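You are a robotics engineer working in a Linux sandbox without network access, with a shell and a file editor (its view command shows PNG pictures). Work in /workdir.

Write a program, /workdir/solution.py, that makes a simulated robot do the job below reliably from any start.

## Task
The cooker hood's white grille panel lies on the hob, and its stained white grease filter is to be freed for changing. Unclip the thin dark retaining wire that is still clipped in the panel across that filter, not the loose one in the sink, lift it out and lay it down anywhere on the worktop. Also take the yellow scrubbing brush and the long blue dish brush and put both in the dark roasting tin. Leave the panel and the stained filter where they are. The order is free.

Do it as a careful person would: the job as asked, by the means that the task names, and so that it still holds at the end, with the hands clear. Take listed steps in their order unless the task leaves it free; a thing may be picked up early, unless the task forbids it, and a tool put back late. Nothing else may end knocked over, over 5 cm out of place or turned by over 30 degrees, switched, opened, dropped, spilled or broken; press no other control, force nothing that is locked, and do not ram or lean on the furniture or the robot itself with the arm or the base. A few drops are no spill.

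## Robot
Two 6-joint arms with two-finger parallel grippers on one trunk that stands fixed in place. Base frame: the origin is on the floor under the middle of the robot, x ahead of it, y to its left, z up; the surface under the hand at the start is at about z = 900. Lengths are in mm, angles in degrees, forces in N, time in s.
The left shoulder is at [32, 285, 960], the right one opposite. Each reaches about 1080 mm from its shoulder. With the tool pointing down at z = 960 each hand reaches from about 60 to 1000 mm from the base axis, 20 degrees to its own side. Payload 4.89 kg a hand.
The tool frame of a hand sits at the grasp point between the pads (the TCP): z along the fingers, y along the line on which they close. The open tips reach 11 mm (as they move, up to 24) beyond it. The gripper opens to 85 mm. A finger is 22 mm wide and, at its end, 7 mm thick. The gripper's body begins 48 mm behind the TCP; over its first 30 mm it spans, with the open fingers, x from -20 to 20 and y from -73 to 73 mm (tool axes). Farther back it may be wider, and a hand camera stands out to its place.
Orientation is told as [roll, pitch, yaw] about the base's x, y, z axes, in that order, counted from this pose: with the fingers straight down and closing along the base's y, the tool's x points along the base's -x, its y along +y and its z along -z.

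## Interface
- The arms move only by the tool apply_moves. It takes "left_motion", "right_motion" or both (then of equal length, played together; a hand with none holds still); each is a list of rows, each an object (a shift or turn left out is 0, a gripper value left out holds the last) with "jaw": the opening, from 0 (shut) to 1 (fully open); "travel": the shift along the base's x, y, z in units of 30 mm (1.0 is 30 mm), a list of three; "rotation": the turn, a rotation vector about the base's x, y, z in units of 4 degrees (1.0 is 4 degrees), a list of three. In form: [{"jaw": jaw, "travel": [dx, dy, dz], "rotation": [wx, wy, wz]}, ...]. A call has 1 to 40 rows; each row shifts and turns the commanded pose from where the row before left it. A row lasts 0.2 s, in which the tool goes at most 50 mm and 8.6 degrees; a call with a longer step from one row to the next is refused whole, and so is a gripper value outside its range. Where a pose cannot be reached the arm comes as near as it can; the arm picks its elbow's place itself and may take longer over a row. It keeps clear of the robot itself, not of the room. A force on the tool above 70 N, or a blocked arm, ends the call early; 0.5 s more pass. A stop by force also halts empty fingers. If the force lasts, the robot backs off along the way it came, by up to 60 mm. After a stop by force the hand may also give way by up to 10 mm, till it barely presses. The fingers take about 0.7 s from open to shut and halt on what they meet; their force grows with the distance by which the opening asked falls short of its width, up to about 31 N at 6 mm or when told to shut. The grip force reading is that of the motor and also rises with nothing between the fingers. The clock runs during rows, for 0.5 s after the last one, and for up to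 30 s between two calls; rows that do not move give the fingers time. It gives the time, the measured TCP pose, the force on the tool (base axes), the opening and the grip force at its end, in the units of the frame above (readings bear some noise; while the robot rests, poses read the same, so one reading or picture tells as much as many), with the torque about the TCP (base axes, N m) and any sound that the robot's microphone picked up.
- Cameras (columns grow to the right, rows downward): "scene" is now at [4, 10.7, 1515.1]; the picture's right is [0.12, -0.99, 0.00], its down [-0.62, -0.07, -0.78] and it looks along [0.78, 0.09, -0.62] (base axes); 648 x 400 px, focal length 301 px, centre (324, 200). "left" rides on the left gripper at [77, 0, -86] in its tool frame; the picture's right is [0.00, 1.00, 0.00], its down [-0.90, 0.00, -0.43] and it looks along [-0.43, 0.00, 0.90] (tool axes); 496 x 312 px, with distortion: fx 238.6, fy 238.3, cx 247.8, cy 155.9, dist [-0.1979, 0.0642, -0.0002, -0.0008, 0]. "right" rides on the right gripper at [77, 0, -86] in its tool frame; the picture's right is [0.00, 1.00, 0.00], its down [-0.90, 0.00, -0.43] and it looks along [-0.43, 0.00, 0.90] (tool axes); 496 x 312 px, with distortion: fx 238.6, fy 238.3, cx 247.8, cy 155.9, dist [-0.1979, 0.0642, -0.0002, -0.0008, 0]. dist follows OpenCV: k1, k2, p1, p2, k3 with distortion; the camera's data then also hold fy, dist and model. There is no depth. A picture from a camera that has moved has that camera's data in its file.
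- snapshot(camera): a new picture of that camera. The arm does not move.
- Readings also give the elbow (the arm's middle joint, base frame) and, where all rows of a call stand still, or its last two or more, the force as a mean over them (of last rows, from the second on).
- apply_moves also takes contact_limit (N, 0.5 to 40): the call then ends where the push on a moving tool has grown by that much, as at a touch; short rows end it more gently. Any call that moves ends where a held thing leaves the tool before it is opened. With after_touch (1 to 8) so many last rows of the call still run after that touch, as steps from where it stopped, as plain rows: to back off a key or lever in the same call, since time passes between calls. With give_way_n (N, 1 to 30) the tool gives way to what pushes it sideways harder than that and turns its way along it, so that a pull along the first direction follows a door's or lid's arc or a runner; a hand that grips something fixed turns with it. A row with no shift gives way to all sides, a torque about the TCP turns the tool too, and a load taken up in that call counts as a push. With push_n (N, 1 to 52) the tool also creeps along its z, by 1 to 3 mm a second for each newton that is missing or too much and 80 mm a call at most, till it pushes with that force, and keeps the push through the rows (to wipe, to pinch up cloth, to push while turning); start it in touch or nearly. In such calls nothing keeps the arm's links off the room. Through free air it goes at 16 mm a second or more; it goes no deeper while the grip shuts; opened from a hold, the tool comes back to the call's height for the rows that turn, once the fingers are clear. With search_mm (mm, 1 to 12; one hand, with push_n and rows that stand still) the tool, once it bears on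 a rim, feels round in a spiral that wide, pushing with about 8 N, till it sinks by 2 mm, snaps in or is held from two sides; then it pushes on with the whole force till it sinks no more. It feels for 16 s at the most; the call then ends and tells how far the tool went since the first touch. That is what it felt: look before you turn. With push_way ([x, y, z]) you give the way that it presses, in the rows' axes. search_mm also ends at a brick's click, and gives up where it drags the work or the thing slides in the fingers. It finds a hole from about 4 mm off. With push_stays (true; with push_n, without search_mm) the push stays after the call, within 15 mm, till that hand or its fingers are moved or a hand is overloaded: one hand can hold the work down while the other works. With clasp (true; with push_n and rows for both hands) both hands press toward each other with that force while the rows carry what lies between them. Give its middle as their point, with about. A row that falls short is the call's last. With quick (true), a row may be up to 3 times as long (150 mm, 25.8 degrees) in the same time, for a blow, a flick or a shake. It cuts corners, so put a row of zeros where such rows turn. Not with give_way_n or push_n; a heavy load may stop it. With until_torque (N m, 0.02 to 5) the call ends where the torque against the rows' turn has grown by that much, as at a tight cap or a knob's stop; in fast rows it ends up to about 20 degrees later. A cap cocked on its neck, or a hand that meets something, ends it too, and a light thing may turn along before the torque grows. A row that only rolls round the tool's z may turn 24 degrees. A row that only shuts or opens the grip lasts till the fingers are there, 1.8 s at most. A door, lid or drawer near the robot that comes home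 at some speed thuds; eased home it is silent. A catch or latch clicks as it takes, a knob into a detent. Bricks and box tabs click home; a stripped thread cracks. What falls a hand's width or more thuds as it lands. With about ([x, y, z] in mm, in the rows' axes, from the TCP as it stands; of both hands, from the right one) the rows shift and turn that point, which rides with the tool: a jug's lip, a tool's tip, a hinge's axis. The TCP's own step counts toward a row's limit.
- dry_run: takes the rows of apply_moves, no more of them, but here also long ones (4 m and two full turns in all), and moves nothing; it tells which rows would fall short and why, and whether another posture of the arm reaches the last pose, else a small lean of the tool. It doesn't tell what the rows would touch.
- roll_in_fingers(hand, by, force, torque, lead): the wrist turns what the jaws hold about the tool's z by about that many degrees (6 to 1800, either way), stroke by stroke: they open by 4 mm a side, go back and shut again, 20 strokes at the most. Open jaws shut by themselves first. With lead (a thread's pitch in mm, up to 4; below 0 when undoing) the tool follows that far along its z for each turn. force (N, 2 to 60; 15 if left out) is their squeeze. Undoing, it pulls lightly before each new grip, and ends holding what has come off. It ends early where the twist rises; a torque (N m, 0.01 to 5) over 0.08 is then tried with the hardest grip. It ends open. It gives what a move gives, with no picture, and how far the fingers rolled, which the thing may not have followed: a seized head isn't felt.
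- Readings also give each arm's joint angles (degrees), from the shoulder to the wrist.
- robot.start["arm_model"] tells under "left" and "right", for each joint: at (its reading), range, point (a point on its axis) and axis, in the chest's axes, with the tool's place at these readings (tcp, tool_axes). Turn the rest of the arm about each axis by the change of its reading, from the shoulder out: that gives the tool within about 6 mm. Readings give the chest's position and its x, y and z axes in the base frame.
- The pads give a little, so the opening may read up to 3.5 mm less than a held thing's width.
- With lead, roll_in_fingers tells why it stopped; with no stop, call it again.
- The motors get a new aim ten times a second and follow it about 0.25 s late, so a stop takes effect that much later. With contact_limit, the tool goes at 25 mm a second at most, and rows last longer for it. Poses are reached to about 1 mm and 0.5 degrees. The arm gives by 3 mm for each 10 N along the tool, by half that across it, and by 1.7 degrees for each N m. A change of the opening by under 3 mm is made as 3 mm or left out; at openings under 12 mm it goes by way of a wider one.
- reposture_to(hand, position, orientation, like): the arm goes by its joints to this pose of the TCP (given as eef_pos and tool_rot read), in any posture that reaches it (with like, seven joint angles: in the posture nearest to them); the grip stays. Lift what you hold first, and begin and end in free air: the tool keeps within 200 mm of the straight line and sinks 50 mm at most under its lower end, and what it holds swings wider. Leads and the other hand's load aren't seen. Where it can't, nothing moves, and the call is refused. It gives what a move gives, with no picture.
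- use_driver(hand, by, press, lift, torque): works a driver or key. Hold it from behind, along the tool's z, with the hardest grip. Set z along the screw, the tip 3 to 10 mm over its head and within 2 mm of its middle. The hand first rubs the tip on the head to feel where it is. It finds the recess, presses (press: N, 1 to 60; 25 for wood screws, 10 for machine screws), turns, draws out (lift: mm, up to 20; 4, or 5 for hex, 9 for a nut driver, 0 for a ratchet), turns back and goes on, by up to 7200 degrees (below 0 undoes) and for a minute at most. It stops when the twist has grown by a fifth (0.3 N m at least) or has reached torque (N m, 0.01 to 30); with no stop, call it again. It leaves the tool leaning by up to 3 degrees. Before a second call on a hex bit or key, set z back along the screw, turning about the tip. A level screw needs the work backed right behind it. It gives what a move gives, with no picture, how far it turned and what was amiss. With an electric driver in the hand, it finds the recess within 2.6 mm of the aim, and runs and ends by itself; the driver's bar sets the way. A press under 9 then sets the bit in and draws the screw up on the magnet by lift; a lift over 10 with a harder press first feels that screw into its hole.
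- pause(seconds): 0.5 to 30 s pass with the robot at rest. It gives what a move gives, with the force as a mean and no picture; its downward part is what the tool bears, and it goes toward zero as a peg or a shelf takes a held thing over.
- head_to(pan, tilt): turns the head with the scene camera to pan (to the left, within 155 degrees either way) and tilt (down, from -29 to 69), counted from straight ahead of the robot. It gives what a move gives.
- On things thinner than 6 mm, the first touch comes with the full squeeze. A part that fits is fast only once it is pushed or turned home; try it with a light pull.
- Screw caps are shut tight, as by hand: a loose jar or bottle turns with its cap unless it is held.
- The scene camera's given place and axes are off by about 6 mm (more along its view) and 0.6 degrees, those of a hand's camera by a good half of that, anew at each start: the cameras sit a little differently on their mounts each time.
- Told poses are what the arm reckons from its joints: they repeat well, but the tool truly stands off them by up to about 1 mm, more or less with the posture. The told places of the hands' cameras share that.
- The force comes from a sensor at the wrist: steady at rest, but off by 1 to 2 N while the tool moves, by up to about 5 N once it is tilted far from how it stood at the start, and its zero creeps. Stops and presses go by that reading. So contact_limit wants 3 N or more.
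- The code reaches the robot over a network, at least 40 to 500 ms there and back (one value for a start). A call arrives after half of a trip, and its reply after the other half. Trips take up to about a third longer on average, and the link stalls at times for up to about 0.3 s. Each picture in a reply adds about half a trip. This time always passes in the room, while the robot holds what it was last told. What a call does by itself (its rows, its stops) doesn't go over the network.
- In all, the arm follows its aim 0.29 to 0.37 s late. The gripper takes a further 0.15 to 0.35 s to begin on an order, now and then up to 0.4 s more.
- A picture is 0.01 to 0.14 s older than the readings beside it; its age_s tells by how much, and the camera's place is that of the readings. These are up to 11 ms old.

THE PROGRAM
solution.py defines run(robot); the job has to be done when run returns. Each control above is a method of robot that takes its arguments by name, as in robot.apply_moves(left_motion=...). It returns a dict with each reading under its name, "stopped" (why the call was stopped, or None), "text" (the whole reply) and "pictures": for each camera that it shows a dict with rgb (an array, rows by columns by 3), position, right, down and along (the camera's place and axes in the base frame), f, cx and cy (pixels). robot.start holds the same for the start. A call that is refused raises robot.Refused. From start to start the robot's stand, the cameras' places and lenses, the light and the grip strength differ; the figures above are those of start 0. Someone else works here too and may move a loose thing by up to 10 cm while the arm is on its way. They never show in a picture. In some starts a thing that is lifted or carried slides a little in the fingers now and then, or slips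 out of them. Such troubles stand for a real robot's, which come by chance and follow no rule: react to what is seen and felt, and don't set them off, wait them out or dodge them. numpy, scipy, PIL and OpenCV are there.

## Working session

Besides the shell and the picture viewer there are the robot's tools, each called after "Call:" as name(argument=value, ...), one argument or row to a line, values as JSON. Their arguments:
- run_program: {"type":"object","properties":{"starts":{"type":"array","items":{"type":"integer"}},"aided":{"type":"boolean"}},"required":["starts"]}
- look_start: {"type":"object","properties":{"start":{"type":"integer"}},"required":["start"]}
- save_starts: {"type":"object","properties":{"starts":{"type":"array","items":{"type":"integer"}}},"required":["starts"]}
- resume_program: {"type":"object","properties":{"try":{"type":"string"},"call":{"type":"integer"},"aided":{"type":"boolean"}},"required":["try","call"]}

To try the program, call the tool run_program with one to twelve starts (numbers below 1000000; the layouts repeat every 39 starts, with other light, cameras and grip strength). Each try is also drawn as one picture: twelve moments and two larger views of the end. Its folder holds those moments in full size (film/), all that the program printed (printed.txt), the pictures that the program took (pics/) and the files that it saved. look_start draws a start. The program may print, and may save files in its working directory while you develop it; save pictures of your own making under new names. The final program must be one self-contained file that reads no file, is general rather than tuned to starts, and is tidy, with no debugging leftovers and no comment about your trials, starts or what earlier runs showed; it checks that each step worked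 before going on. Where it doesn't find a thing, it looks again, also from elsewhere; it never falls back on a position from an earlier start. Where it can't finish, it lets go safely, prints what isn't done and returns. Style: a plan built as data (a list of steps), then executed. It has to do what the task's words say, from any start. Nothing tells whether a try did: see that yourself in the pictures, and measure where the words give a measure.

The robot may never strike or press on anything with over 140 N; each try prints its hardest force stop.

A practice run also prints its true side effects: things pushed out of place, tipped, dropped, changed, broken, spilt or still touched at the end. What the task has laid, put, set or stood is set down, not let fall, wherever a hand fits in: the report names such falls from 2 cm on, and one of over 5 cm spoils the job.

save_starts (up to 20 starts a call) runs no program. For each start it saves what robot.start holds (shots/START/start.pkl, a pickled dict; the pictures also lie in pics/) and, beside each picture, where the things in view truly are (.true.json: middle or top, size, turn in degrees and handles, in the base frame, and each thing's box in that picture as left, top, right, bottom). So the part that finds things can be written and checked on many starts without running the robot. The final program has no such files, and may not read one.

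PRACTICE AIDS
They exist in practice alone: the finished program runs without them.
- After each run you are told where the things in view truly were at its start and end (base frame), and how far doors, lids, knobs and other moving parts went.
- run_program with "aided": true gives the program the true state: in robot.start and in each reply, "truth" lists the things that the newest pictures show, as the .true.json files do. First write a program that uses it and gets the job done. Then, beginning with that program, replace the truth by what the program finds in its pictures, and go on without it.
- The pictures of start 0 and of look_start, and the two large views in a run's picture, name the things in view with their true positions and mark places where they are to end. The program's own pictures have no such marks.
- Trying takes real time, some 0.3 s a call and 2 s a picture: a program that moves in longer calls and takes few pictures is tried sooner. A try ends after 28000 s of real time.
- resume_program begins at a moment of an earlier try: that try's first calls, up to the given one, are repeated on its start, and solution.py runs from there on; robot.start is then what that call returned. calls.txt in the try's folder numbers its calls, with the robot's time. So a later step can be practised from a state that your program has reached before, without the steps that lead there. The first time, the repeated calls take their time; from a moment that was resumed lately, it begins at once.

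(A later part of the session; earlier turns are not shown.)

```bash
cd /workdir && cat src/b_brush.py src/c_wire.py
```

```text
# ---------------------------------------------------------------- the brushes

def beads(knots, lanes=(-1, 1), gap=8.0):
    """Balls (x, y, z, radius) strung along knots (x, half width, z, radius), in lanes side by side."""
    knots = np.array(knots, float)
    way = np.r_[0, np.cumsum(np.linalg.norm(np.diff(knots[:, :3], axis=0), axis=1))]
    at = np.linspace(0, way[-1], int(way[-1] / gap) + 2)
    string = np.column_stack([np.interp(at, way, column) for column in knots.T])
    return np.vstack([string * [1, lane, 1, 1] for lane in lanes])


def ring(x, z, radius, ball):
    return np.array([[*(radius * level(a) + [x, 0, z]), ball] for a in steps(0, 330, 30)])


@dataclass(frozen=True)
class Grip:
    """A way to hold a brush, in its own frame."""
    at: tuple           # the point that is to lie between the pads
    across: tuple       # the line on which the fingers close
    width: float        # of what they close on
    skew: float         # how far they may be turned from that line
    cost: float = 0.0


@dataclass(frozen=True, eq=False)
class Brush:
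    """A brush's shape as balls. Its frame: x along it, z up from what its bristles stand on."""
    name: str
    colour: Callable
    body: np.ndarray
    bristles: np.ndarray
    grips: tuple
    lane: float         # its preferred place across the tin, away from the robot

    def balls(self, pose):
        balls = np.vstack([self.body, self.bristles])
        return np.column_stack([pose.outward(balls[:, :3]), balls[:, 3]])

    def foot(self, pose):
        balls = self.balls(pose)
        return (balls[:, 2] - balls[:, 3]).min()

    def middle(self, pose):
        return pose.outward(self.body[:, :3].mean(axis=0))


DISH_BRUSH = Brush(
    "dish brush", is_blue,
    np.vstack([ring(-99, 25, 15.5, 6),
               beads([(-95, 5, 30, 5), (-64, 3.5, 32, 5), (-34, 2.5, 30, 5.5), (6, 4, 23, 5.5), (46, 7, 15, 6),
                      (81, 6, 11, 6.5), (118, 3, 8, 7)])]),
    ring(-99, 9, 16, 9),
    (Grip((-18, 0, 27), (0, 1, 0), 18, 90), Grip((2, 0, 23), (0, 1, 0), 19, 90, 8),
     Grip((-40, 0, 30), (0, 1, 0), 17, 90, 8), Grip((30, 0, 18), (0, 1, 0), 24, 90, 25),
     Grip((-62, 0, 32), (0, 1, 0), 18, 90, 25)),
    52.0)

SCRUBBING_BRUSH = Brush(
    "scrubbing brush", is_yellow,
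    np.vstack([beads([(-77, 14, 27, 6), (-72, 18, 27, 6), (-30, 21, 27, 6), (10, 24, 27, 6), (35, 25, 27, 6),
                      (55, 19, 27, 6), (74, 0, 27, 6)], (-1, 0, 1)),
               beads([(-67, 3, 35, 6), (-67, 4, 60, 6.5), (-52, 5.5, 74, 7), (32, 5.5, 74, 7), (46, 4, 60, 6.5),
                      (46, 3, 35, 6)])]),
    beads([(-68, 14, 10, 10), (35, 20, 10, 10), (66, 0, 10, 10)], gap=15),
    (Grip((-8, 0, 74), (0, 1, 0), 26, 28), Grip((-30, 0, 74), (0, 1, 0), 26, 28, 15),
     Grip((14, 0, 74), (0, 1, 0), 26, 28, 15), Grip((-8, 0, 74), (0, 0, 1), 16, 35, 10),
     Grip((-8, 12, 17), (0, 0, 1), 34, 35, 20), Grip((-8, -12, 17), (0, 0, 1), 34, 35, 20)),
    -45.0)

BRUSHES = (DISH_BRUSH, SCRUBBING_BRUSH)


def spot_brush(brush, view, around, reach):
    """Roughly where a brush lies: the densest patch of its colour within reach of some given places."""
    grid = level_grid(steps(300, 1200, 5), steps(-750, 900, 5), WORKTOP + HOB_HEIGHT + 25)
    patch, shown = view.sample(brush.colour(view).astype(np.float32), grid)
    shown &= np.min([np.linalg.norm((grid - place)[..., :2], axis=2) for place in around], axis=0) < reach
    density = blur(patch * shown, 10)
    if density.max() < 0.04:
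        return None
    close = np.linalg.norm(grid - grid[peak(density)], axis=2) < 170
    return np.average(grid[close], axis=0, weights=(patch * shown)[close])


class Outline:
    """What one picture shows of a brush that comes within reach of some given places."""

    def __init__(self, brush, view, places, reach):
        self.view = view
        patch = cv2.morphologyEx(brush.colour(view).astype(np.uint8), cv2.MORPH_CLOSE, np.ones((3, 3)))
        parts = []
        for part in cv2.findContours(patch, cv2.RETR_EXTERNAL, cv2.CHAIN_APPROX_NONE)[0]:
            miss = np.linalg.norm(np.cross(view.rays(part)[:, None], places - view.camera.place), axis=2).min(axis=1)
            if cv2.contourArea(part) > 25 and miss.min() < reach and np.median(miss) < reach + 60:
                parts.append(part)
        border = np.vstack(parts + [np.zeros((0, 1, 2), int)])[:, 0]
        self.seen = len(border) > 50
        if not self.seen:
            return
        self.rays = view.rays(border[np.linspace(0, len(border) - 1, 90).astype(int)])
        room = cv2.drawContours(np.zeros_like(patch), parts, -1, 1, -1) | is_yellow(view) | is_blue(view) | view.covered
        room = cv2.morphologyEx(room, cv2.MORPH_CLOSE, np.ones((5, 5)))
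        self.depth = cv2.distanceTransform(room, cv2.DIST_L2, 5) - cv2.distanceTransform(1 - room, cv2.DIST_L2, 5)

    def misfit(self, centres, radii):
        """How far the outline sticks out of the balls, and the balls out of the outline."""
        offsets = centres - self.view.camera.place
        square = (offsets ** 2).sum(axis=1)
        uncovered = (np.sqrt(np.abs(square - (self.rays @ offsets.T) ** 2)) - radii).min(axis=1)
        depth, shown = self.view.sample(self.depth, centres)
        outside = (radii - depth * np.sqrt(square) / self.view.focal[0]) * shown
        return np.maximum(np.r_[uncovered, outside], 0)


def fit_brush(brush, views, near, guess=None):
    """The pose in which a brush best matches its outlines in the views, or None if none matches."""
    places, reach = (guess.outward(brush.body[::4, :3]), 25) if guess else (near[None], 130)
    outlines = [Outline(brush, view, places, reach) for view in views]
    if not all(outline.seen for outline in outlines):
        return None
    middle = brush.body[:, :3].mean(axis=0)

    def moved(pose, change):
        axes = turn(change[3:], 0.5) @ pose.axes
        return Pose(brush.middle(pose) + change[:3] - axes @ middle, axes)

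    def misfits(pose):
        return [outline.misfit(pose.outward(brush.body[:, :3]), brush.body[:, 3]) for outline in outlines]

    def settle(pose, scale, rounds):
        fit = least_squares(lambda x: np.concatenate(misfits(moved(pose, x - 100)) + [0.03 * (x - 100)]),
                            np.full(6, 100.0), loss="cauchy", f_scale=scale, diff_step=1e-3, max_nfev=rounds)
        pose = moved(pose, fit.x - 100)
        strayed = np.linalg.norm(brush.middle(pose) - near) > 170
        return np.inf if strayed else fit.cost * (1.15 - 0.15 * pose.axes[2, 2]), pose

    guesses = [guess] if guess else []
    if not guesses:
        view = outlines[0].view
        points = view.on_level(view.pixels(view.camera.place + 100 * outlines[0].rays)[0], near[2])
        lengthwise = heading_of(np.linalg.svd(points - points.mean(axis=0))[2][0])
        for heading in (lengthwise, lengthwise + 180):
            for roll in (0, 90, -90, 180):
                axes = turn(UP, heading) @ turn([1, 0, 0], roll)
                guesses.append(Pose(points.mean(axis=0) - axes @ middle, axes))
    rough = sorted((settle(pose, 8, 12) for pose in guesses), key=lambda result: result[0])
    cost, pose = min((settle(pose, 2, 20) for _, pose in rough[:3]), key=lambda result: result[0])
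    worst = max(np.minimum(misfit, 10).mean() for misfit in misfits(pose))
    note('fit', brush.name, worst, brush.middle(pose), Rotation.from_matrix(pose.axes).as_euler('xyz', degrees=True), brush.foot(pose))
    return pose if cost < np.inf and worst < 1.6 else None


# ---------------------------------------------------------------- the wire

def thin_line(view, points, direction):
    """How much darker than both its sides (0 to 1) a line through the points is, and which are shown."""
    sight = points - view.camera.place
    gap = 1.2 + 1.8 * np.linalg.norm(sight, axis=-1, keepdims=True) / view.focal[0]
    aside = gap * unit(np.cross(direction, sight))
    middle, shown = view.sample(view.fine, points)
    sides = np.minimum(view.sample(view.fine, points + aside)[0], view.sample(view.fine, points - aside)[0])
    return np.clip((sides - middle) / 0.3, -0.5, 1) * shown, shown


def line_score(views, starts, ends, count=40):
    """How well straight lines between starts and ends match a thin dark line in all the views."""
    starts, ends = np.broadcast_arrays(starts, ends)
    direction = (ends - starts)[..., None, :]
    points = starts[..., None, :] + np.linspace(0, 1, count)[:, None] * direction
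    found = [thin_line(view, points, direction) for view in views]
    return np.mean([dark.sum(axis=-1) / np.maximum(shown.sum(axis=-1), count / 2) for dark, shown in found], axis=0)


def line_candidates(view, near, reach, count=8):
    """The ends of the clearest 200 mm stretches of thin dark line in a view, laid at the height of near."""
    cell = 1.5
    span = steps(-reach, reach, cell)
    light, shown = view.sample(view.fine, level_grid(span, span, 0) + near)
    flat = np.where(shown, light, np.nan).astype(np.float32)
    found = []
    for heading in range(180):
        middle = (len(span) - 1) / 2
        turned = cv2.warpAffine(flat, cv2.getRotationMatrix2D((middle, middle), -heading, 1), flat.shape,
                                borderValue=np.nan)
        dark = np.minimum(np.roll(turned, 3, axis=1), np.roll(turned, -3, axis=1)) - turned
        score = cv2.blur(np.nan_to_num(np.clip(dark / 0.3, -0.5, 1)), (1, int(200 / cell)))
        for _ in range(3):
            i, j = peak(score)
            found.append((score[i, j], near + turn(UP, heading) @ [span[i], span[j], 0], level(heading)))
            score[:, max(j - 6, 0):j + 7] = -1
    lines = []
    for _, place, direction in sorted(found, key=lambda line: -line[0]):
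        if all(np.linalg.norm(np.cross(place - other, along)) > 15 or abs(direction @ along) < 0.95
               for other, along in lines):
            lines.append((place, direction))
    return [np.array([place - 100 * direction, place + 100 * direction]) for place, direction in lines[:count]]


def lift_line(views, ends):
    """Of all lines in space that the first view shows as this one, the one that the other views show too."""
    eye = views[0].camera.place
    heights = steps(WORKTOP - 8, WORKTOP + 110, 1.5)[:, None]
    first, last = [eye + (end - eye) * (heights - eye[2]) / (end[2] - eye[2]) for end in ends]
    score = line_score(views[1:], first[:, None], last[None], 24) - np.abs(heights - heights.T) / 400
    i, j = peak(score)
    return np.array([first[i], last[j]])


def trim_line(views, ends, reach, step):
    """A line with its ends moved sideways to where it matches the views best."""
    shifts = steps(-reach, reach, step)[:, None] * unit(np.cross(UP, ends[1] - ends[0]))
    score = blur(line_score(views, (ends[0] + shifts)[:, None], (ends[1] + shifts)[None]), 0.5 / step)
    i, j = peak(score)
    return np.array([ends[0] + shifts[i], ends[1] + shifts[j]]), score[i, j]


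def find_wire(views, near, reach=330.0):
    """The wire's pose (origin in its middle, x along its legs, y from leg to leg), or None."""
    best = (0.0, None)
    for ends in line_candidates(views[0], near, reach):
        ends, clear = trim_line(views, lift_line(views, ends), 2, 0.5)
        if clear <= best[0]:
            continue
        along = unit(ends[1] - ends[0])
        across = unit(np.cross(UP, along))
        rolls = np.radians(np.r_[steps(-40, 40, 0.3), steps(140, 220, 0.3)])[:, None]
        ways = np.cos(rolls) * across + np.sin(rolls) * np.cross(along, across)
        spans = (WIRE_SPAN + steps(-4, 4, 1))[:, None, None] * ways
        span = spans[peak(line_score(views, ends[0] + spans, ends[1] + spans, 24))]
        legs = [ends, trim_line(views, ends + span, 3, 0.5)[0]]
        way = steps(-380, 380, 4)[:, None]
        found = [thin_line(view, leg.mean(axis=0) + way * unit(leg[1] - leg[0]), along)
                 for leg in legs for view in views]
        evidence = sum(dark - 0.4 * clear * shown for dark, shown in found)
        evidence = np.convolve(evidence, np.ones(int(WIRE_LENGTH / 4)), "same")
        slide = way[evidence >= evidence.max() - 0.5].mean()
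        halves = [slide + np.array([[-0.45], [0.45]]) * WIRE_LENGTH] * 2
        score = min(line_score(views, *(leg.mean(axis=0) + half * unit(leg[1] - leg[0])))
                    for leg, half in zip(legs, halves))
        if score > best[0]:
            axes = np.column_stack([along, unit(span), np.cross(along, unit(span))])
            best = (score, Pose(np.mean(legs, axis=(0, 1)) + slide * along, axes))
    note('wire', best[0], best[1] and best[1].place, best[1] and Rotation.from_matrix(best[1].axes).as_euler('xyz', degrees=True))
    return best[1] if best[0] > 0.25 else None
```

```bash
cd /workdir && cat src/d_arm.py src/e_plan.py
```

```text
# ---------------------------------------------------------------- the arms

def tool_axes(twist, lean=0.0, towards=0.0):
    """Fingers down, turned about the vertical by twist, their tips then leant towards a heading."""
    return turn(level(towards - 90), lean) @ turn(UP, twist) @ FINGERS_DOWN


def lean_and_twist(axes):
    """A tool's orientation as a level rotation vector and the twist that comes before it."""
    hinge = np.cross(-UP, axes[:, 2])
    lean = hinge / max(np.linalg.norm(hinge), 1e-9) * angle_between(-UP, axes[:, 2])
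    return lean, heading_of(turn(lean, -1) @ -axes[:, 0])


def between(start, end, share):
    """A pose on the way from start to end, on which the wrist never turns through its back."""
    (lean0, twist0), (lean1, twist1) = lean_and_twist(start.axes), lean_and_twist(end.axes)
    axes = turn(lean0 + share * (lean1 - lean0), 1) @ tool_axes(twist0 + share * (twist1 - twist0))
    return Pose(start.place + share * (end.place - start.place), axes)


def gripper_balls(opening):
    """The gripper and its camera as balls (x, y, z, radius) in the tool's frame."""
    half = opening / 2
    side = [(x, half + 4, z, 4) for x in (-7, 0, 7) for z in (20, 12, 4, -4)]
    side += [(0, half + 10, -16, 11), (0, half + 17, -32, 16), (0, 0.4 * half + 36, -58, 21)]
    middle = [(0, 0, -70, 24), (0, 0, -100, 42), (45, 0, -108, 22), (80, 0, -104, 30)]
    return np.vstack([side, np.array(side) * [1, -1, 1, 1], middle])


def placed(balls, pose):
    return np.column_stack([pose.outward(balls[:, :3]), balls[:, 3]])


def gap(balls, others):
    """The least distance between two sets of balls."""
    return (cdist(balls[:, :3], others[:, :3]) - balls[:, 3:] - others[:, 3]).min()


CAMERA_SHIFTS = np.stack(np.meshgrid(*[steps(-11, 11, 1)] * 3, indexing="ij"), axis=-1)


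def finger_match(view, tool):
    """How well the outline of the open fingers matches a view, for each shift of the camera on its mount."""
    half = FULL_OPENING / 2
    edge = [((-11, half, z), (0, -0.8, 0)) for z in np.linspace(-16, 7, 6)]
    edge += [((x, half, 11), (0, -0.8, 0)) for x in np.linspace(-8, 8, 6)]
    edge += [((11, half + y, 11), (0, 0, 1.1)) for y in np.linspace(1.5, 5, 4)]
    points, normals = np.vstack([edge, np.array(edge) * [1, -1, 1]]).swapaxes(0, 1)
    beside, within = [view.sample(view.fine, tool.outward(points + side * normals - CAMERA_SHIFTS[..., None, :]))[0]
                      for side in (1, -1)]
    return gaussian_filter(np.clip(beside - within, -1, 1).mean(axis=-1), 0.7)


class Arm:
    """One arm with its gripper and camera."""

    RESTS = {"left": (290.0, 470.0, 1320.0), "right": (330.0, -340.0, 1320.0)}

    def __init__(self, robot, side):
        self.robot, self.side = robot, side
        self.base = np.add(robot.start["chest position"], robot.start["arm_model"][side]["point"][0])
        self.finger_matches = 0.0
        self.camera_shift = np.zeros(3)
        self.holding = False
        self.read(robot.start)

    def read(self, reply):
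        axes = Rotation.from_euler("xyz", reply[self.side + "_tool_rot"], degrees=True).as_matrix()
        self.pose = Pose(np.array(reply[self.side + "_eef_pos"], float), axes @ FINGERS_DOWN)
        self.opening = reply[self.side + "_opening"]
        self.squeeze = reply[self.side + "_finger_force"]

    def outward(self, place):
        """The heading from the arm's base to a place."""
        return heading_of(place - self.base)

    def slack(self, pose):
        """How much farther the arm could stretch at this pose; below 0 it is out of reach."""
        wrist = pose.place - 242 * pose.axes[:, 2] - self.base
        out = np.sqrt(max(wrist[0] ** 2 + wrist[1] ** 2 - 134 ** 2, 1))
        plane = heading_of(wrist) + np.sign(self.base[1]) * np.degrees(np.arctan2(134, out))
        twist = lean_and_twist(pose.axes)[1]
        if abs(twist - plane) > 160 or abs(twist) > 135:
            return -np.inf
        link = 100 * unit(np.cross(pose.axes[:, 2], level(plane + 90)))
        return 817 - np.hypot(out - link @ level(plane), wrist[2] - link[2])

    def within_reach(self, pose):
        """The pose, leant outward as far as it takes to reach it."""
        for lean in steps(0, 30, 2):
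            leant = Pose(pose.place, turn(level(self.outward(pose.place) - 90), lean) @ pose.axes)
            if self.slack(leant) > 10:
                return leant
        return pose

    def rows(self, start, end, step):
        spin = np.degrees(Rotation.from_matrix(end.axes @ start.axes.T).magnitude())
        spin = max(spin, abs(lean_and_twist(end.axes)[1] - lean_and_twist(start.axes)[1]))
        count = int(max(np.linalg.norm(end.place - start.place) / step, spin / min(7.0, step / 4))) + 1
        poses = [between(start, end, k / count) for k in range(count + 1)]
        return [{"travel": ((b.place - a.place) / 30).tolist(),
                 "rotation": (Rotation.from_matrix(b.axes @ a.axes.T).as_rotvec(degrees=True) / 4).tolist()}
                for a, b in zip(poses, poses[1:])]

    def send(self, rows, **options):
        """Plays rows; tells whether a touch ended them."""
        for first in range(0, len(rows), 40):
            reply = self.robot.apply_moves(**{self.side + "_motion": rows[first:first + 40]}, **options)
            self.read(reply)
            trace(self, reply, options)
            if self.holding and (self.opening < 1.0 or "left the tool" in (reply["stopped"] or "")):
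                raise Setback("it slipped out of the fingers")
            if reply["stopped"]:
                if "as much as was asked" in reply["stopped"]:
                    return True
                raise Setback(reply["stopped"])
        return False

    def move(self, *poses, step=40.0, opening=None, feel=None):
        """Goes through the poses, step mm a row (one figure, or one for each pose). With feel (N) it stops
        at a touch, and tells whether it did."""
        legs = zip((self.pose,) + poses, poses, np.broadcast_to(step, len(poses)))
        rows = [row for leg in legs for row in self.rows(*leg)]
        if opening is not None:
            rows[0]["jaw"] = opening / FULL_OPENING
        touched = self.send(rows, **({"contact_limit": feel} if feel else {}))
        if not touched and np.linalg.norm(self.pose.place - poses[-1].place) > 10:
            raise Setback(f"the {self.side} arm could not get there")
        return touched

    def settle(self, pose):
        """Goes the last few millimetres to a pose, and corrects till its height is right."""
        for _ in range(4):
            if abs(self.pose.place[2] - pose.place[2]) > 0.35:
                self.move(pose, step=2)

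    def travel(self, pose, opening=None):
        """Goes to a pose with the empty hand, over the top of all that stands on the hob."""
        top = WORKTOP + 190
        way = []
        for share in steps(0, 1, 0.2):
            via = between(self.pose, pose, share)
            way.append(self.within_reach(via.shifted(max(top - via.place[2], 0) * UP)))
        way = [via for via in way if min(np.linalg.norm(via.place - end.place) for end in (self.pose, pose)) > 5]
        self.move(*way, pose, opening=opening)

    def is_at_rest(self):
        return np.linalg.norm(self.pose.place - self.RESTS[self.side]) < 12

    def rest(self):
        if not self.is_at_rest():
            self.travel(Pose(np.array(self.RESTS[self.side]), FINGERS_DOWN))

    def set_opening(self, opening):
        self.send([{"jaw": min(opening / FULL_OPENING, 1.0)}])

    def grip(self):
        self.set_opening(0)
        self.holding = self.opening > 1.0

    def let_go(self):
        """Opens a little and draws back along the fingers."""
        self.holding = False
        self.set_opening(self.opening + 16)
        self.move(self.within_reach(self.pose.shifted(-70 * self.pose.axes[:, 2])), step=18)

    def make_safe(self):
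        """Sets down whatever the hand may still hold, and gets it clear."""
        if self.holding and self.opening > 1.0:
            self.holding = False
            drop = self.pose.place[2] - WORKTOP - 20
            self.move(self.pose.shifted(-drop * UP), step=4, feel=5)
        self.holding = False
        if self.pose.place[2] < WORKTOP + 170:
            self.let_go()

    def viewpoint(self, target, distance, turned=0.0, tilt=12.0):
        """A pose from which the camera sees target, at least so far tilted from straight down."""
        sight = unit(np.array([-0.25, 0.0, 1.0]))
        for lean in steps(tilt - 12, 60, 3):
            axes = tool_axes(turned, lean, turned)
            pose = Pose(target - axes @ (distance * sight + CAMERA_IN_TOOL), axes)
            if self.slack(pose) > 25:
                return pose
        raise Setback(f"the {self.side} hand cannot get a look at it")

    def picture(self):
        """A view from the hand and the tool's pose at it. Open fingers in it show how the camera truly sits."""
        view = View(self.robot.snapshot(camera=self.side)["pictures"][self.side], self.opening)
        if self.opening > FULL_OPENING - 1.5:
            match = finger_match(view, self.pose)
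            if match.max() > 0.2:
                self.finger_matches += match
                self.camera_shift = CAMERA_SHIFTS[self.finger_matches > 0.97 * self.finger_matches.max()].mean(axis=0)
            note('fingers', match.max(), self.camera_shift)
        return view, self.pose

    def trued(self, view, tool):
        view.camera = view.camera.shifted(tool.axes @ self.camera_shift)
        return view

    def look(self):
        return self.trued(*self.picture())

    def look_from(self, poses):
        pictures = []
        for pose in poses:
            self.travel(pose, FULL_OPENING)
            pictures.append(self.picture())
        return [self.trued(*picture) for picture in pictures]


# ---------------------------------------------------------------- choosing grips, places and ways

def cheapest(options, penalty):
    """The choice with the least cost plus penalty, of options given as (cost, choice)."""
    best = (np.inf, None)
    for cost, choice in sorted(options, key=lambda option: option[0]):
        if cost >= best[0]:
            break
        total = cost + penalty(choice)
        if total < best[0]:
            best = (total, choice)
    return best[1]


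def tightness(room, wanted):
    return np.inf if room < -3 else 4 * max(wanted - room, 0)


def tin_balls(tin):
    """The tin's walls as balls."""
    corners = np.array([[1, 1], [1, -1], [-1, -1], [-1, 1], [1, 1]])
    round_it = np.vstack([np.linspace(a, b, 30) for a, b in zip(corners, corners[1:])])
    balls = [(*(point * (TIN_FLOOR + share * (TIN_RIM - TIN_FLOOR)) / 2), share * TIN_HEIGHT - 6, 7)
             for point in round_it for share in (0.35, 0.6, 0.8)]
    balls += [(*(point * (TIN_RIM - 14) / 2), TIN_HEIGHT - 7, 7) for point in round_it]
    return placed(np.array(balls), tin)


def sweep(tool, opening):
    """The balls of the gripper on its last 60 mm along the fingers to a pose."""
    balls = gripper_balls(opening)
    return np.vstack([placed(balls, tool.shifted(-back * tool.axes[:, 2])) for back in (0, 20, 40, 60)])


def approach_opening(grip):
    return grip.width + 20


def tool_on(brush, pose, grip, axes):
    """The tool's pose for a grip: as deep as the surface under the brush allows."""
    tool = Pose(pose.outward(grip.at), axes)
    balls = placed(gripper_balls(approach_opening(grip)), tool)
    foot = brush.foot(pose)
    surface = next((height for height in (WORKTOP, WORKTOP + HOB_HEIGHT) if abs(foot - height) < 12), foot)
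    short = surface + 3 - (balls[:, 2] - balls[:, 3]).min()
    return tool.shifted(-max(short / -axes[2, 2], 0) * axes[:, 2])


def lies_in_tin(brush, pose, tin):
    inside = np.abs(tin.inward(pose.outward(brush.body[:, :3]))[:, :2]) < TIN_RIM / 2 - 8
    return bool(inside.all()) and brush.foot(pose) < WORKTOP + 50


def choose_place(arm, brush, tool, held, tin, others):
    """The tool's pose for setting down in the tin a brush that it holds, the tool now being at tool."""
    pose = tool.bearing(held)
    flat = turn(UP, heading_of(pose.axes[:, 0]))
    roll = np.degrees(np.arctan2(*(flat.T @ pose.axes)[2:0:-1, 1]))
    resting = turn([1, 0, 0], roll if abs(roll) > 40 else 0)
    away = np.sign(tin.axes[0, 1])
    options = []
    for heading in heading_of(tin.axes[:, 0]) + np.array([0, 180]):
        for skew in (0, -12, 12):
            for tilt in (0, 7, 14):
                axes = turn(level(arm.outward(tin.place) - 90), tilt) @ turn(UP, heading + skew) @ resting
                spin = angle_between(pose.axes[:, 0], axes[:, 0])
                lying = Pose(tin.place, axes)
                middle = axes @ (brush.body[:, :3].min(axis=0) + brush.body[:, :3].max(axis=0)) / 2
                lying = lying.shifted([-middle[0], -middle[1], WORKTOP + 4 - brush.foot(lying)])
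                for along in (0, -20, 20, -45, 45):
                    for across in steps(-65, 65, 10):
                        cost = 0.3 * abs(across - brush.lane) + 0.15 * abs(along) + 0.05 * spin + abs(skew) + 2 * tilt
                        options.append((cost, lying.shifted(tin.axes @ [along, away * across, 0])))
    walls = tin_balls(tin)

    def penalty(lying):
        end = tool.carried(pose, lying)
        if arm.slack(end) < 12 or arm.slack(arm.within_reach(end.shifted(90 * UP))) < 10:
            return np.inf
        balls, hand = brush.balls(lying), sweep(end, 45)
        if (np.abs(tin.inward(balls[:, :3])[:, :2]) > TIN_RIM / 2).any():
            return np.inf
        return (tightness(gap(balls, walls), 18) + tightness(gap(hand, np.vstack([walls, others])), 8)
                + min(tightness(gap(balls, others), 12), 150))

    lying = cheapest(options, penalty)
    return lying and tool.carried(pose, lying)


def choose_grip(arm, brush, pose, tin, others):
    """A grip on a brush and the tool's axes for it, from which the brush can be set down in the tin."""
    obstacles = np.vstack([tin_balls(tin), others])
    lengthwise = pose.axes[:, 0]
    options = []
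    for grip in brush.grips:
        for lean in steps(0, 45, 3):
            for towards in arm.outward(pose.place) + (steps(-150, 180, 30) if lean else np.zeros(1)):
                fingers = tool_axes(0, lean, towards)[:, 2]
                closing = unit(np.cross(fingers, lengthwise))
                skew = min(angle_between(closing, side * pose.axes @ grip.across) for side in (1, -1))
                for side in (1, -1) if skew <= grip.skew else ():
                    axes = np.column_stack([np.cross(side * closing, fingers), side * closing, fingers])
                    twist = abs(lean_and_twist(axes)[1])
                    options.append((grip.cost + lean + 8 * skew / grip.skew + 0.03 * twist, (grip, axes)))
    placeable = {}

    def penalty(choice):
        grip, axes = choice
        tool = tool_on(brush, pose, grip, axes)
        shallow = tool.inward(pose.outward(grip.at))[2]
        if shallow > 21 or arm.slack(tool) < 12:
            return np.inf
        hand = sweep(tool, approach_opening(grip))
        cost = (tightness(gap(hand, obstacles), 8) + tightness(gap(hand, brush.balls(pose)), 4)
                + 2 * max(shallow - 10, 0) + max(12 - arm.slack(tool.shifted(-80 * axes[:, 2])), 0))
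        key = (grip.across, *np.round(lean_and_twist(axes)[0] / 12), round(lean_and_twist(axes)[1] / 30))
        if cost < np.inf and key not in placeable:
            placeable[key] = choose_place(arm, brush, tool, pose.seen_from(tool), tin, others) is not None
        return cost if cost < np.inf and placeable[key] else np.inf

    return cheapest(options, penalty)


def carrying_way(arm, brush, held, end, others):
    """Tool poses that carry a brush to above end, no higher than is needed."""
    start = arm.pose
    count = int(np.linalg.norm(end.place - start.place) / 35) + 4
    way = []
    for share in np.linspace(0, 1, count):
        tool = Pose(between(start, end, share).place, between(start, end, np.clip(1.6 * share - 0.4, 0, 1)).axes)
        raised = tool
        for _ in range(3):
            load = brush.balls(raised.bearing(held))
            lacking = WORKTOP + TIN_HEIGHT + 32 - (load[:, 2] - load[:, 3]).min()
            load = np.vstack([load, placed(gripper_balls(30), raised)])
            over = cdist(load[:, :2], others[:, :2]) < load[:, 3:] + others[:, 3] + 30
            below = (others[:, 2] + others[:, 3] + 26 - (load[:, 2:3] - load[:, 3:]))[over]
            height = max(raised.place[2] + below.max(initial=lacking), tool.place[2] + 25)
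            raised = arm.within_reach(Pose(np.r_[tool.place[:2], height], tool.axes))
        way.append((tool, raised.place[2]))
    heights = maximum_filter1d([height for _, height in way], 3)
    return [arm.within_reach(Pose(np.r_[tool.place[:2], height], tool.axes)) for (tool, _), height in zip(way, heights)]


def wire_outline(wire):
    """Points along both legs of the wire."""
    return wire.outward(level_grid(np.linspace(-0.5, 0.5, 9) * WIRE_LENGTH, [-WIRE_SPAN / 2, WIRE_SPAN / 2], 0))


def room_at(worktop, points):
    """How far points lie inside the bare worktop."""
    grid, room = worktop
    at = (points - grid[0, 0])[..., :2] / (grid[1, 1] - grid[0, 0])[:2]
    return map_coordinates(room, [at[..., 0], at[..., 1]], order=1)


def choose_pinch(arm, wire, obstacles):
    """The tool's pose with its fingertips round a leg of the wire."""
    options = []
    for leg in (1, -1):
        for along in steps(-130, 130, 5):
            for flip in (0, 180):
                twist = (heading_of(wire.axes[:, 0]) + flip + 180) % 360 - 180
                place = wire.outward([along, leg * WIRE_SPAN / 2, 0]) + FINGER_TIP * UP
                options.append((abs(along) + 0.1 * abs(twist), Pose(place, tool_axes(twist))))

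    def penalty(tool):
        if arm.slack(tool.shifted(15 * UP)) < 8:
            return np.inf
        return 3 * max(8 - arm.slack(tool.shifted(190 * UP)), 0) + tightness(gap(sweep(tool, PINCH_OPENING), obstacles), 8)

    return cheapest(options, penalty)


def choose_spot(arm, held, worktop):
    """The tool's pose when the wire, which lies at held in the tool's frame, lies flat on bare worktop."""
    grid, room = worktop
    places = grid[::3, ::3][room[::3, ::3] > WIRE_SPAN / 2 + 12]
    side = unit(held.place * [0, 1, 0])
    options = []
    for twist in (-90, 0, 90):
        tool = Pose(FINGER_TIP * UP, tool_axes(twist))
        wire = Pose(tool.outward(held.place) * [1, 1, 0], tool.axes @ held.axes)
        margins = room_at(worktop, places[:, None, None] + wire_outline(wire) - wire.place).min(axis=(1, 2))
        inward = 10 - 10 * (tool.axes @ side)[0]
        options += [(np.linalg.norm(place - arm.base) / 10 + inward - min(margin, 60), tool.shifted(place - wire.place))
                    for place, margin in zip(places, margins) if margin > 12]

    def penalty(tool):
        over_free_leg = tool.shifted(WIRE_SPAN * tool.axes @ side + 260 * UP)
        return 0 if min(arm.slack(tool), arm.slack(over_free_leg)) > 10 else np.inf

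    return cheapest(options, penalty)
```

```bash
cd /workdir && cat src/f_job.py src/z_debug.py
```

```text
# ---------------------------------------------------------------- the job

class Job:
    """The robot, what it has seen of the kitchen, and the steps that the plan is made of."""

    def __init__(self, robot):
        self.robot = robot
        self.left, self.right = Arm(robot, "left"), Arm(robot, "right")
        self.head_error = np.zeros(3)
        self.filter = self.tin = self.wire = None
        self.worktops = []      # the bare worktop at each look for the wire
        self.wire_places = []   # where the wire may have got to, the likeliest first
        self.brushes = {}       # the poses of the brushes that lie somewhere
        self.views = {}         # the hand's views of them
        self.grip = None        # the grip chosen on a brush, with the tool's axes for it
        self.held = None        # the pose of the thing in the hand, in the tool's frame
        self.spot = None        # the tool's pose for the next pinch or setting down

    def hands_are_clear(self):
        return self.left.is_at_rest() and self.right.is_at_rest()

    def clear_hands(self):
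        self.left.rest()
        self.right.rest()

    def recover(self):
        """Lets go safely, and trusts nothing that was seen of the brushes."""
        self.brushes.clear()
        for arm in (self.left, self.right):
            with suppress(Setback, self.robot.Refused):
                arm.make_safe()

    def head_view(self):
        view = View(self.robot.snapshot(camera="scene")["pictures"]["scene"])
        view.camera = view.camera.shifted(-self.head_error)
        return view

    def overview(self):
        """A head view with both arms out of the way, by which the tin is followed too."""
        self.clear_hands()
        view = self.head_view()
        self.follow_tin(view)
        return view

    def follow_tin(self, view):
        """Brings the poses of the tin and of what lies in it up to date; tells whether it has moved."""
        tin = find_tin(view, self.tin.place) or self.tin
        if tin.axes[:, 0] @ self.tin.axes[:, 0] < 0:
            tin = Pose(tin.place, turn(UP, 180) @ tin.axes)
        if np.linalg.norm(tin.place - self.tin.place) < 14 and angle_between(tin.axes[:, 0], self.tin.axes[:, 0]) < 7:
            return False
        note('TIN MOVED', tin.place)
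        for brush, pose in self.brushes.items():
            if lies_in_tin(brush, pose, self.tin):
                self.brushes[brush] = pose.carried(self.tin, tin)
        self.tin = tin
        return True

    def obstacles(self, but=None):
        """The balls of all brushes but one."""
        nowhere = np.zeros((1, 4))
        return np.vstack([nowhere] + [brush.balls(pose) for brush, pose in self.brushes.items() if brush is not but])

    # ---- getting one's bearings

    def has_bearings(self):
        return self.filter is not None and self.tin is not None

    def find_filter_and_tin(self):
        self.clear_hands()
        for pan, tilt in ((12, 42), (35, 42), (-15, 45)):
            self.robot.head_to(pan=pan, tilt=tilt)
            view = self.head_view()
            self.filter, self.tin = find_filter(view), find_tin(view)
            if self.has_bearings():
                return
        raise Setback("the filter and the tin are not both in sight")

    def true_head_camera(self):
        """Measures the tin from close by, which tells by how much the head's camera is off."""
        before = self.tin
        view, = self.right.look_from([self.right.viewpoint(before.place + TIN_HEIGHT * UP, 380)])
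        close = find_tin(view, before.place, 39)
        self.overview()
        if close and self.tin is before:
            self.head_error = before.place - close.place
            self.tin = close
        note('head error', self.head_error)

    # ---- the brushes

    def search_brush(self, brush):
        """Yields rough places of a brush: from the head, then from the hand over each part of the work."""
        view = self.overview()
        yield spot_brush(brush, view, [self.filter, self.tin.place], 480)
        for place in (self.filter, self.tin.place, (self.filter + self.tin.place) / 2 - [100, 300, 0]):
            view, = self.right.look_from([self.right.viewpoint(place, 400)])
            yield spot_brush(brush, view, [place], 450)

    def locate_brush(self, brush):
        self.brushes.pop(brush, None)
        for near in self.search_brush(brush):
            for turns in ((-30, 30), (0, 50)) if near is not None else ():
                views = self.right.look_from([self.right.viewpoint(near, 320, turned, 18) for turned in turns])
                pose = fit_brush(brush, views, near)
                if pose:
                    self.brushes[brush], self.views[brush] = pose, views
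                    return
                closer = spot_brush(brush, views[-1], [near], 250)
                near = near if closer is None else closer
        raise Setback(f"the {brush.name} is not to be seen")

    def is_in_tin(self, brush):
        self.locate_brush(brush)
        return lies_in_tin(brush, self.brushes[brush], self.tin)

    def locate_other_brush(self, brush):
        for other in BRUSHES:
            if other is not brush and other not in self.brushes:
                with suppress(Setback):
                    self.locate_brush(other)

    def follow_brush(self, brush):
        """Takes one more view and brings the brush's pose up to date; tells the tool's pose for the grip."""
        self.views[brush].append(self.right.look())
        pose = fit_brush(brush, self.views[brush], brush.middle(self.brushes[brush]), self.brushes[brush])
        if not pose:
            raise Setback(f"the {brush.name} is no longer where it was")
        self.brushes[brush] = pose
        return tool_on(brush, pose, *self.grip)

    def reach_for_brush(self, brush):
        arm = self.right
        self.grip = choose_grip(arm, brush, self.brushes[brush], self.tin, self.obstacles(brush))
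        if not self.grip:
            raise Setback(f"there is no way to take hold of the {brush.name}")
        tool = tool_on(brush, self.brushes[brush], *self.grip)
        note('grip', self.grip[0].at, tool.place, *lean_and_twist(tool.axes))
        arm.travel(arm.within_reach(tool.shifted(-80 * tool.axes[:, 2])), approach_opening(self.grip[0]))
        tool = self.follow_brush(brush)
        arm.move(tool.shifted(-60 * tool.axes[:, 2]), step=15)
        if arm.move(tool.shifted(-14 * tool.axes[:, 2]), tool, step=(4, 1.5), feel=3.5):
            if np.linalg.norm(arm.pose.place - tool.place) > 12:
                raise Setback(f"the fingers met something above the {brush.name}")
            arm.move(arm.pose.shifted(4 * UP), step=3)

    def grip_brush(self, brush):
        arm = self.right
        if np.linalg.norm(self.follow_brush(brush).place - arm.pose.place) > 15:
            raise Setback(f"the {brush.name} is not between the fingers")
        arm.grip()
        if not -9 < arm.opening - self.grip[0].width < 9:
            arm.let_go()
            raise Setback(f"the fingers did not close on the {brush.name}")
        self.held = self.brushes.pop(brush).seen_from(arm.pose)

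    def carry_brush(self, brush):
        """Brings the brush over its place in the tin, and follows the tin if that is moved meanwhile."""
        arm = self.right
        self.follow_tin(self.head_view())
        for _ in range(3):
            self.spot = choose_place(arm, brush, arm.pose, self.held, self.tin, self.obstacles())
            if not self.spot:
                raise Setback("there is no place for it in the tin")
            way = carrying_way(arm, brush, self.held, self.spot, self.obstacles())
            note('place', self.spot.place, *lean_and_twist(self.spot.axes), [round(p.place[2]) for p in way])
            arm.move(*way, step=[12] + [24] * (len(way) - 1))
            if not self.follow_tin(self.head_view()):
                return

    def set_brush_down(self, brush):
        arm = self.right
        for _ in range(3):
            above, end = arm.pose, self.spot
            touched = arm.move(end.shifted(25 * UP), end.shifted(-22 * UP), step=(5, 2.5), feel=4.5)
            if not self.follow_tin(self.head_view()) and touched and arm.pose.place[2] < end.place[2] + 35:
                arm.let_go()
                return
            arm.move(above, step=12)
            self.carry_brush(brush)
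        raise Setback("it does not come down on the tin's floor")

    # ---- the wire

    def locate_wire(self):
        view = self.overview()
        self.worktops.append(bare_worktop(view, self.tin))
        for near in self.wire_places + [self.filter + [0, 110, 0], self.filter - [0, 110, 0]]:
            first = self.left.viewpoint(near, 250)
            poses = [first.shifted(shift) for shift in ([-15, 0, 0], [-60, 80, -10], [-100, -60, -25])]
            self.wire = find_wire(self.left.look_from([self.left.within_reach(pose) for pose in poses]), near)
            if self.wire:
                self.wire_places = [self.wire.place]
                return
        raise Setback("the wire is not to be seen")

    def wire_is_on_worktop(self):
        self.locate_wire()
        outline = wire_outline(self.wire)
        room = np.max([room_at(worktop, outline) for worktop in self.worktops], axis=0)
        note('wire room', room.min(), outline[..., 2].min(), outline[..., 2].max())
        return outline[..., 2].mean() < WORKTOP + 15 and np.ptp(outline[..., 2]) < 30 and (room > 0).mean() > 0.8

    def reach_for_wire(self):
        """Brings the fingertips close over a leg of the wire and centres them on it."""
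        arm = self.left
        tool = choose_pinch(arm, self.wire, np.vstack([self.obstacles(), tin_balls(self.tin)]))
        if not tool:
            raise Setback("the wire is out of reach")
        arm.travel(arm.within_reach(tool.shifted(70 * UP)), PINCH_OPENING)
        arm.move(tool.shifted(18 * UP), step=12)
        along = self.wire.axes[:, 0] * np.sign(self.wire.axes[:, 0] @ tool.axes[:, 0])
        for _ in range(4):
            leg = tool.place - FINGER_TIP * UP + np.array([[0], [80]]) * along
            leg, clear = trim_line([arm.look()], leg, 9, 0.25)
            if clear < 0.45:
                raise Setback("the wire is not under the fingers")
            along = unit(leg[1] - leg[0])
            tool = Pose(leg[0] + FINGER_TIP * UP, tool_axes(heading_of(-along)))
            miss = tool.inward(arm.pose.place)[1]
            note('miss', miss, clear, tool.place, heading_of(-along))
            if abs(miss) < 0.7:
                break
            arm.move(tool.shifted(15 * UP), step=4)
        self.spot = tool

    def feel_wire(self):
        """Takes the wire's height by touching it with shut fingers, which spares the soft filter under it."""
        arm, tool = self.left, self.spot
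        arm.set_opening(0)
        if not arm.move(tool.shifted(9 * UP), tool.shifted(-10 * UP), step=(2, 0.6), feel=3.5):
            raise Setback("the fingers did not meet the wire")
        self.spot = Pose(np.r_[tool.place[:2], arm.pose.place[2] - PINCH_DEPTH], tool.axes)

    def pinch_wire(self):
        arm, tool = self.left, self.spot
        for _ in range(4):
            if arm.opening < 1.0:
                arm.move(tool.shifted((PINCH_DEPTH + 3) * UP))
            arm.holding = False
            arm.set_opening(PINCH_OPENING)
            arm.settle(tool)
            note('side', tool.inward(arm.pose.place))
            arm.grip()
            if arm.holding and arm.squeeze > 14:
                break
            if not arm.holding:
                tool = tool.shifted(-0.5 * UP)
        if not arm.holding or arm.opening > 4:
            arm.let_go()
            raise Setback("the fingers did not close on the wire")
        self.held = self.wire.seen_from(arm.pose)

    def unclip_wire(self):
        arm, start = self.left, self.left.pose
        self.spot = choose_spot(arm, self.held, self.worktops[-1])
        if not self.spot:
            raise Setback("there is no bare worktop for the wire")
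        note('spot', self.spot.place, lean_and_twist(self.spot.axes)[1], self.held.place)
        if arm.move(start.shifted(14 * UP), step=1.5, feel=25):
            raise Setback("the wire does not come loose")
        tops = [start.shifted(190 * UP - back * level(arm.outward(start.place))) for back in steps(0, 150, 5)]
        arm.move(next((top for top in tops if arm.slack(top) > 6), tops[-1]), step=12)

    def lay_wire(self):
        """Carries the hanging wire over, stands its free leg on the worktop and tips it down flat."""
        arm, end = self.left, self.spot
        side = end.axes[:, 1] * np.sign(self.held.place[1])
        arc = [end.shifted(WIRE_SPAN * ((1 - np.cos(a)) * side + np.sin(a) * UP))
               for a in np.radians([84, 70, 56, 42, 28, 14, 4])]
        height = max(arm.pose.place[2] + 25, WORKTOP + 285)
        drawn_back = arm.pose.shifted(-75 * level(arm.outward(arm.pose.place)) + (height - arm.pose.place[2]) * UP)
        over = arc[0].shifted((height - arc[0].place[2]) * UP)
        lying = end.outward(self.held.place)
        self.wire_places = [lying, (lying + self.wire.place) / 2, self.wire.place]
        arm.move(drawn_back, over, arc[0].shifted(10 * UP), step=(15, 20, 14))
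        arm.move(*arc, step=12)
        if not arm.move(end.shifted(-8 * UP), step=2, feel=3.5):
            raise Setback("the wire met no worktop")
        arm.let_go()


# ---------------------------------------------------------------- the plan

@dataclass(frozen=True)
class Task:
    goal: str
    is_done: Callable
    steps: tuple
    things: tuple = ()


BRUSH_STEPS = (Job.locate_other_brush, Job.reach_for_brush, Job.grip_brush, Job.carry_brush, Job.set_brush_down)
WIRE_STEPS = (Job.reach_for_wire, Job.feel_wire, Job.pinch_wire, Job.unclip_wire, Job.lay_wire)

BEARINGS = Task("find the filter and the tin", Job.has_bearings, (Job.find_filter_and_tin, Job.true_head_camera))
STOW_DISH_BRUSH = Task("put the dish brush in the tin", Job.is_in_tin, BRUSH_STEPS, (DISH_BRUSH,))
STOW_SCRUBBING_BRUSH = Task("put the scrubbing brush in the tin", Job.is_in_tin, BRUSH_STEPS, (SCRUBBING_BRUSH,))
REMOVE_WIRE = Task("unclip the wire and lay it on the worktop", Job.wire_is_on_worktop, WIRE_STEPS)
CLEAR_HANDS = Task("take the hands clear", Job.hands_are_clear, (Job.clear_hands,))

# A task that is already done is only checked, so the dish brush comes up again once the other lies beside it.
PLAN = [BEARINGS, STOW_DISH_BRUSH, STOW_SCRUBBING_BRUSH, STOW_DISH_BRUSH, REMOVE_WIRE, CLEAR_HANDS]
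ATTEMPTS = 6


def carry_out(job, task):
    """Works at a task till a fresh look shows it done; tells whether that came about."""
    for attempt in range(ATTEMPTS + 1):
        try:
            if task.is_done(job, *task.things):
                return True
            for step in task.steps if attempt < ATTEMPTS else ():
                note('STEP', step.__name__)
                step(job, *task.things)
        except (Setback, job.robot.Refused) as setback:
            print(f"{task.goal}: {setback}")
            job.recover()
    return False


def run(robot):
    job = Job(robot)
    done = {task.goal: False for task in PLAN}
    for task in PLAN:
        done[task.goal] = carry_out(job, task)
        if not job.has_bearings():
            break
    undone = [goal for goal in done if not done[goal]]
    print("Not done: " + "; ".join(undone) if undone else "Done.")


np.set_printoptions(precision=1, suppress=True, linewidth=200)
LOG = []
def note(*a):
    LOG.append('   ' + ' '.join(str(round(float(x), 2)) if isinstance(x, (float, np.floating)) else str(x) for x in a))
def trace(arm, r, options):
    h = arm.side
    extra = [l for l in r['text'].split('\n') if l.startswith('heard')]
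    lean, twist = lean_and_twist(arm.pose.axes)
    LOG.append(f"{h[0]} t{r['time_s']} {arm.pose.place} l{lean[:2]} tw{twist:.0f} F{np.array(r[h+'_ft_force'])} o{arm.opening} {arm.squeeze} {options or ''} {(r['stopped'] or '')[:70]} {extra or ''}")
_run = run
def run(robot):
    import builtins, traceback, time
    said = []; seen = {}
    globals()['print'] = lambda *a: (said.append(' '.join(map(str, a))), note('PRINT', *a))
    snap = robot.snapshot
    class Proxy:
        def __getattr__(self, k): return getattr(robot, k)
        def snapshot(self, camera):
            r = snap(camera=camera); Proxy.n += 1
            T = r.get('truth') or []
            T = T['things'] if isinstance(T, dict) else T
            new = []
            for t in T:
                k = (t['centre'], t.get('yaw'), t.get('tilt'))
                if t['name'] in ('retaining wire', 'dish brush', 'scrubbing brush', 'roasting tin') and seen.get(t['name']) != k:
                    seen[t['name']] = k; new.append(f"TRUE {t['name']} {k}")
            note('PIC', Proxy.n, camera, *new); return r
    Proxy.n = 0
    t = time.process_time()
    try: _run(Proxy())
    except Exception: said.append(traceback.format_exc()); note(said[-1])
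    open('log.txt', 'w').write('\n'.join(LOG) + '\n')
    builtins.print('\n'.join(said), 'cpu', round(time.process_time() - t))
```

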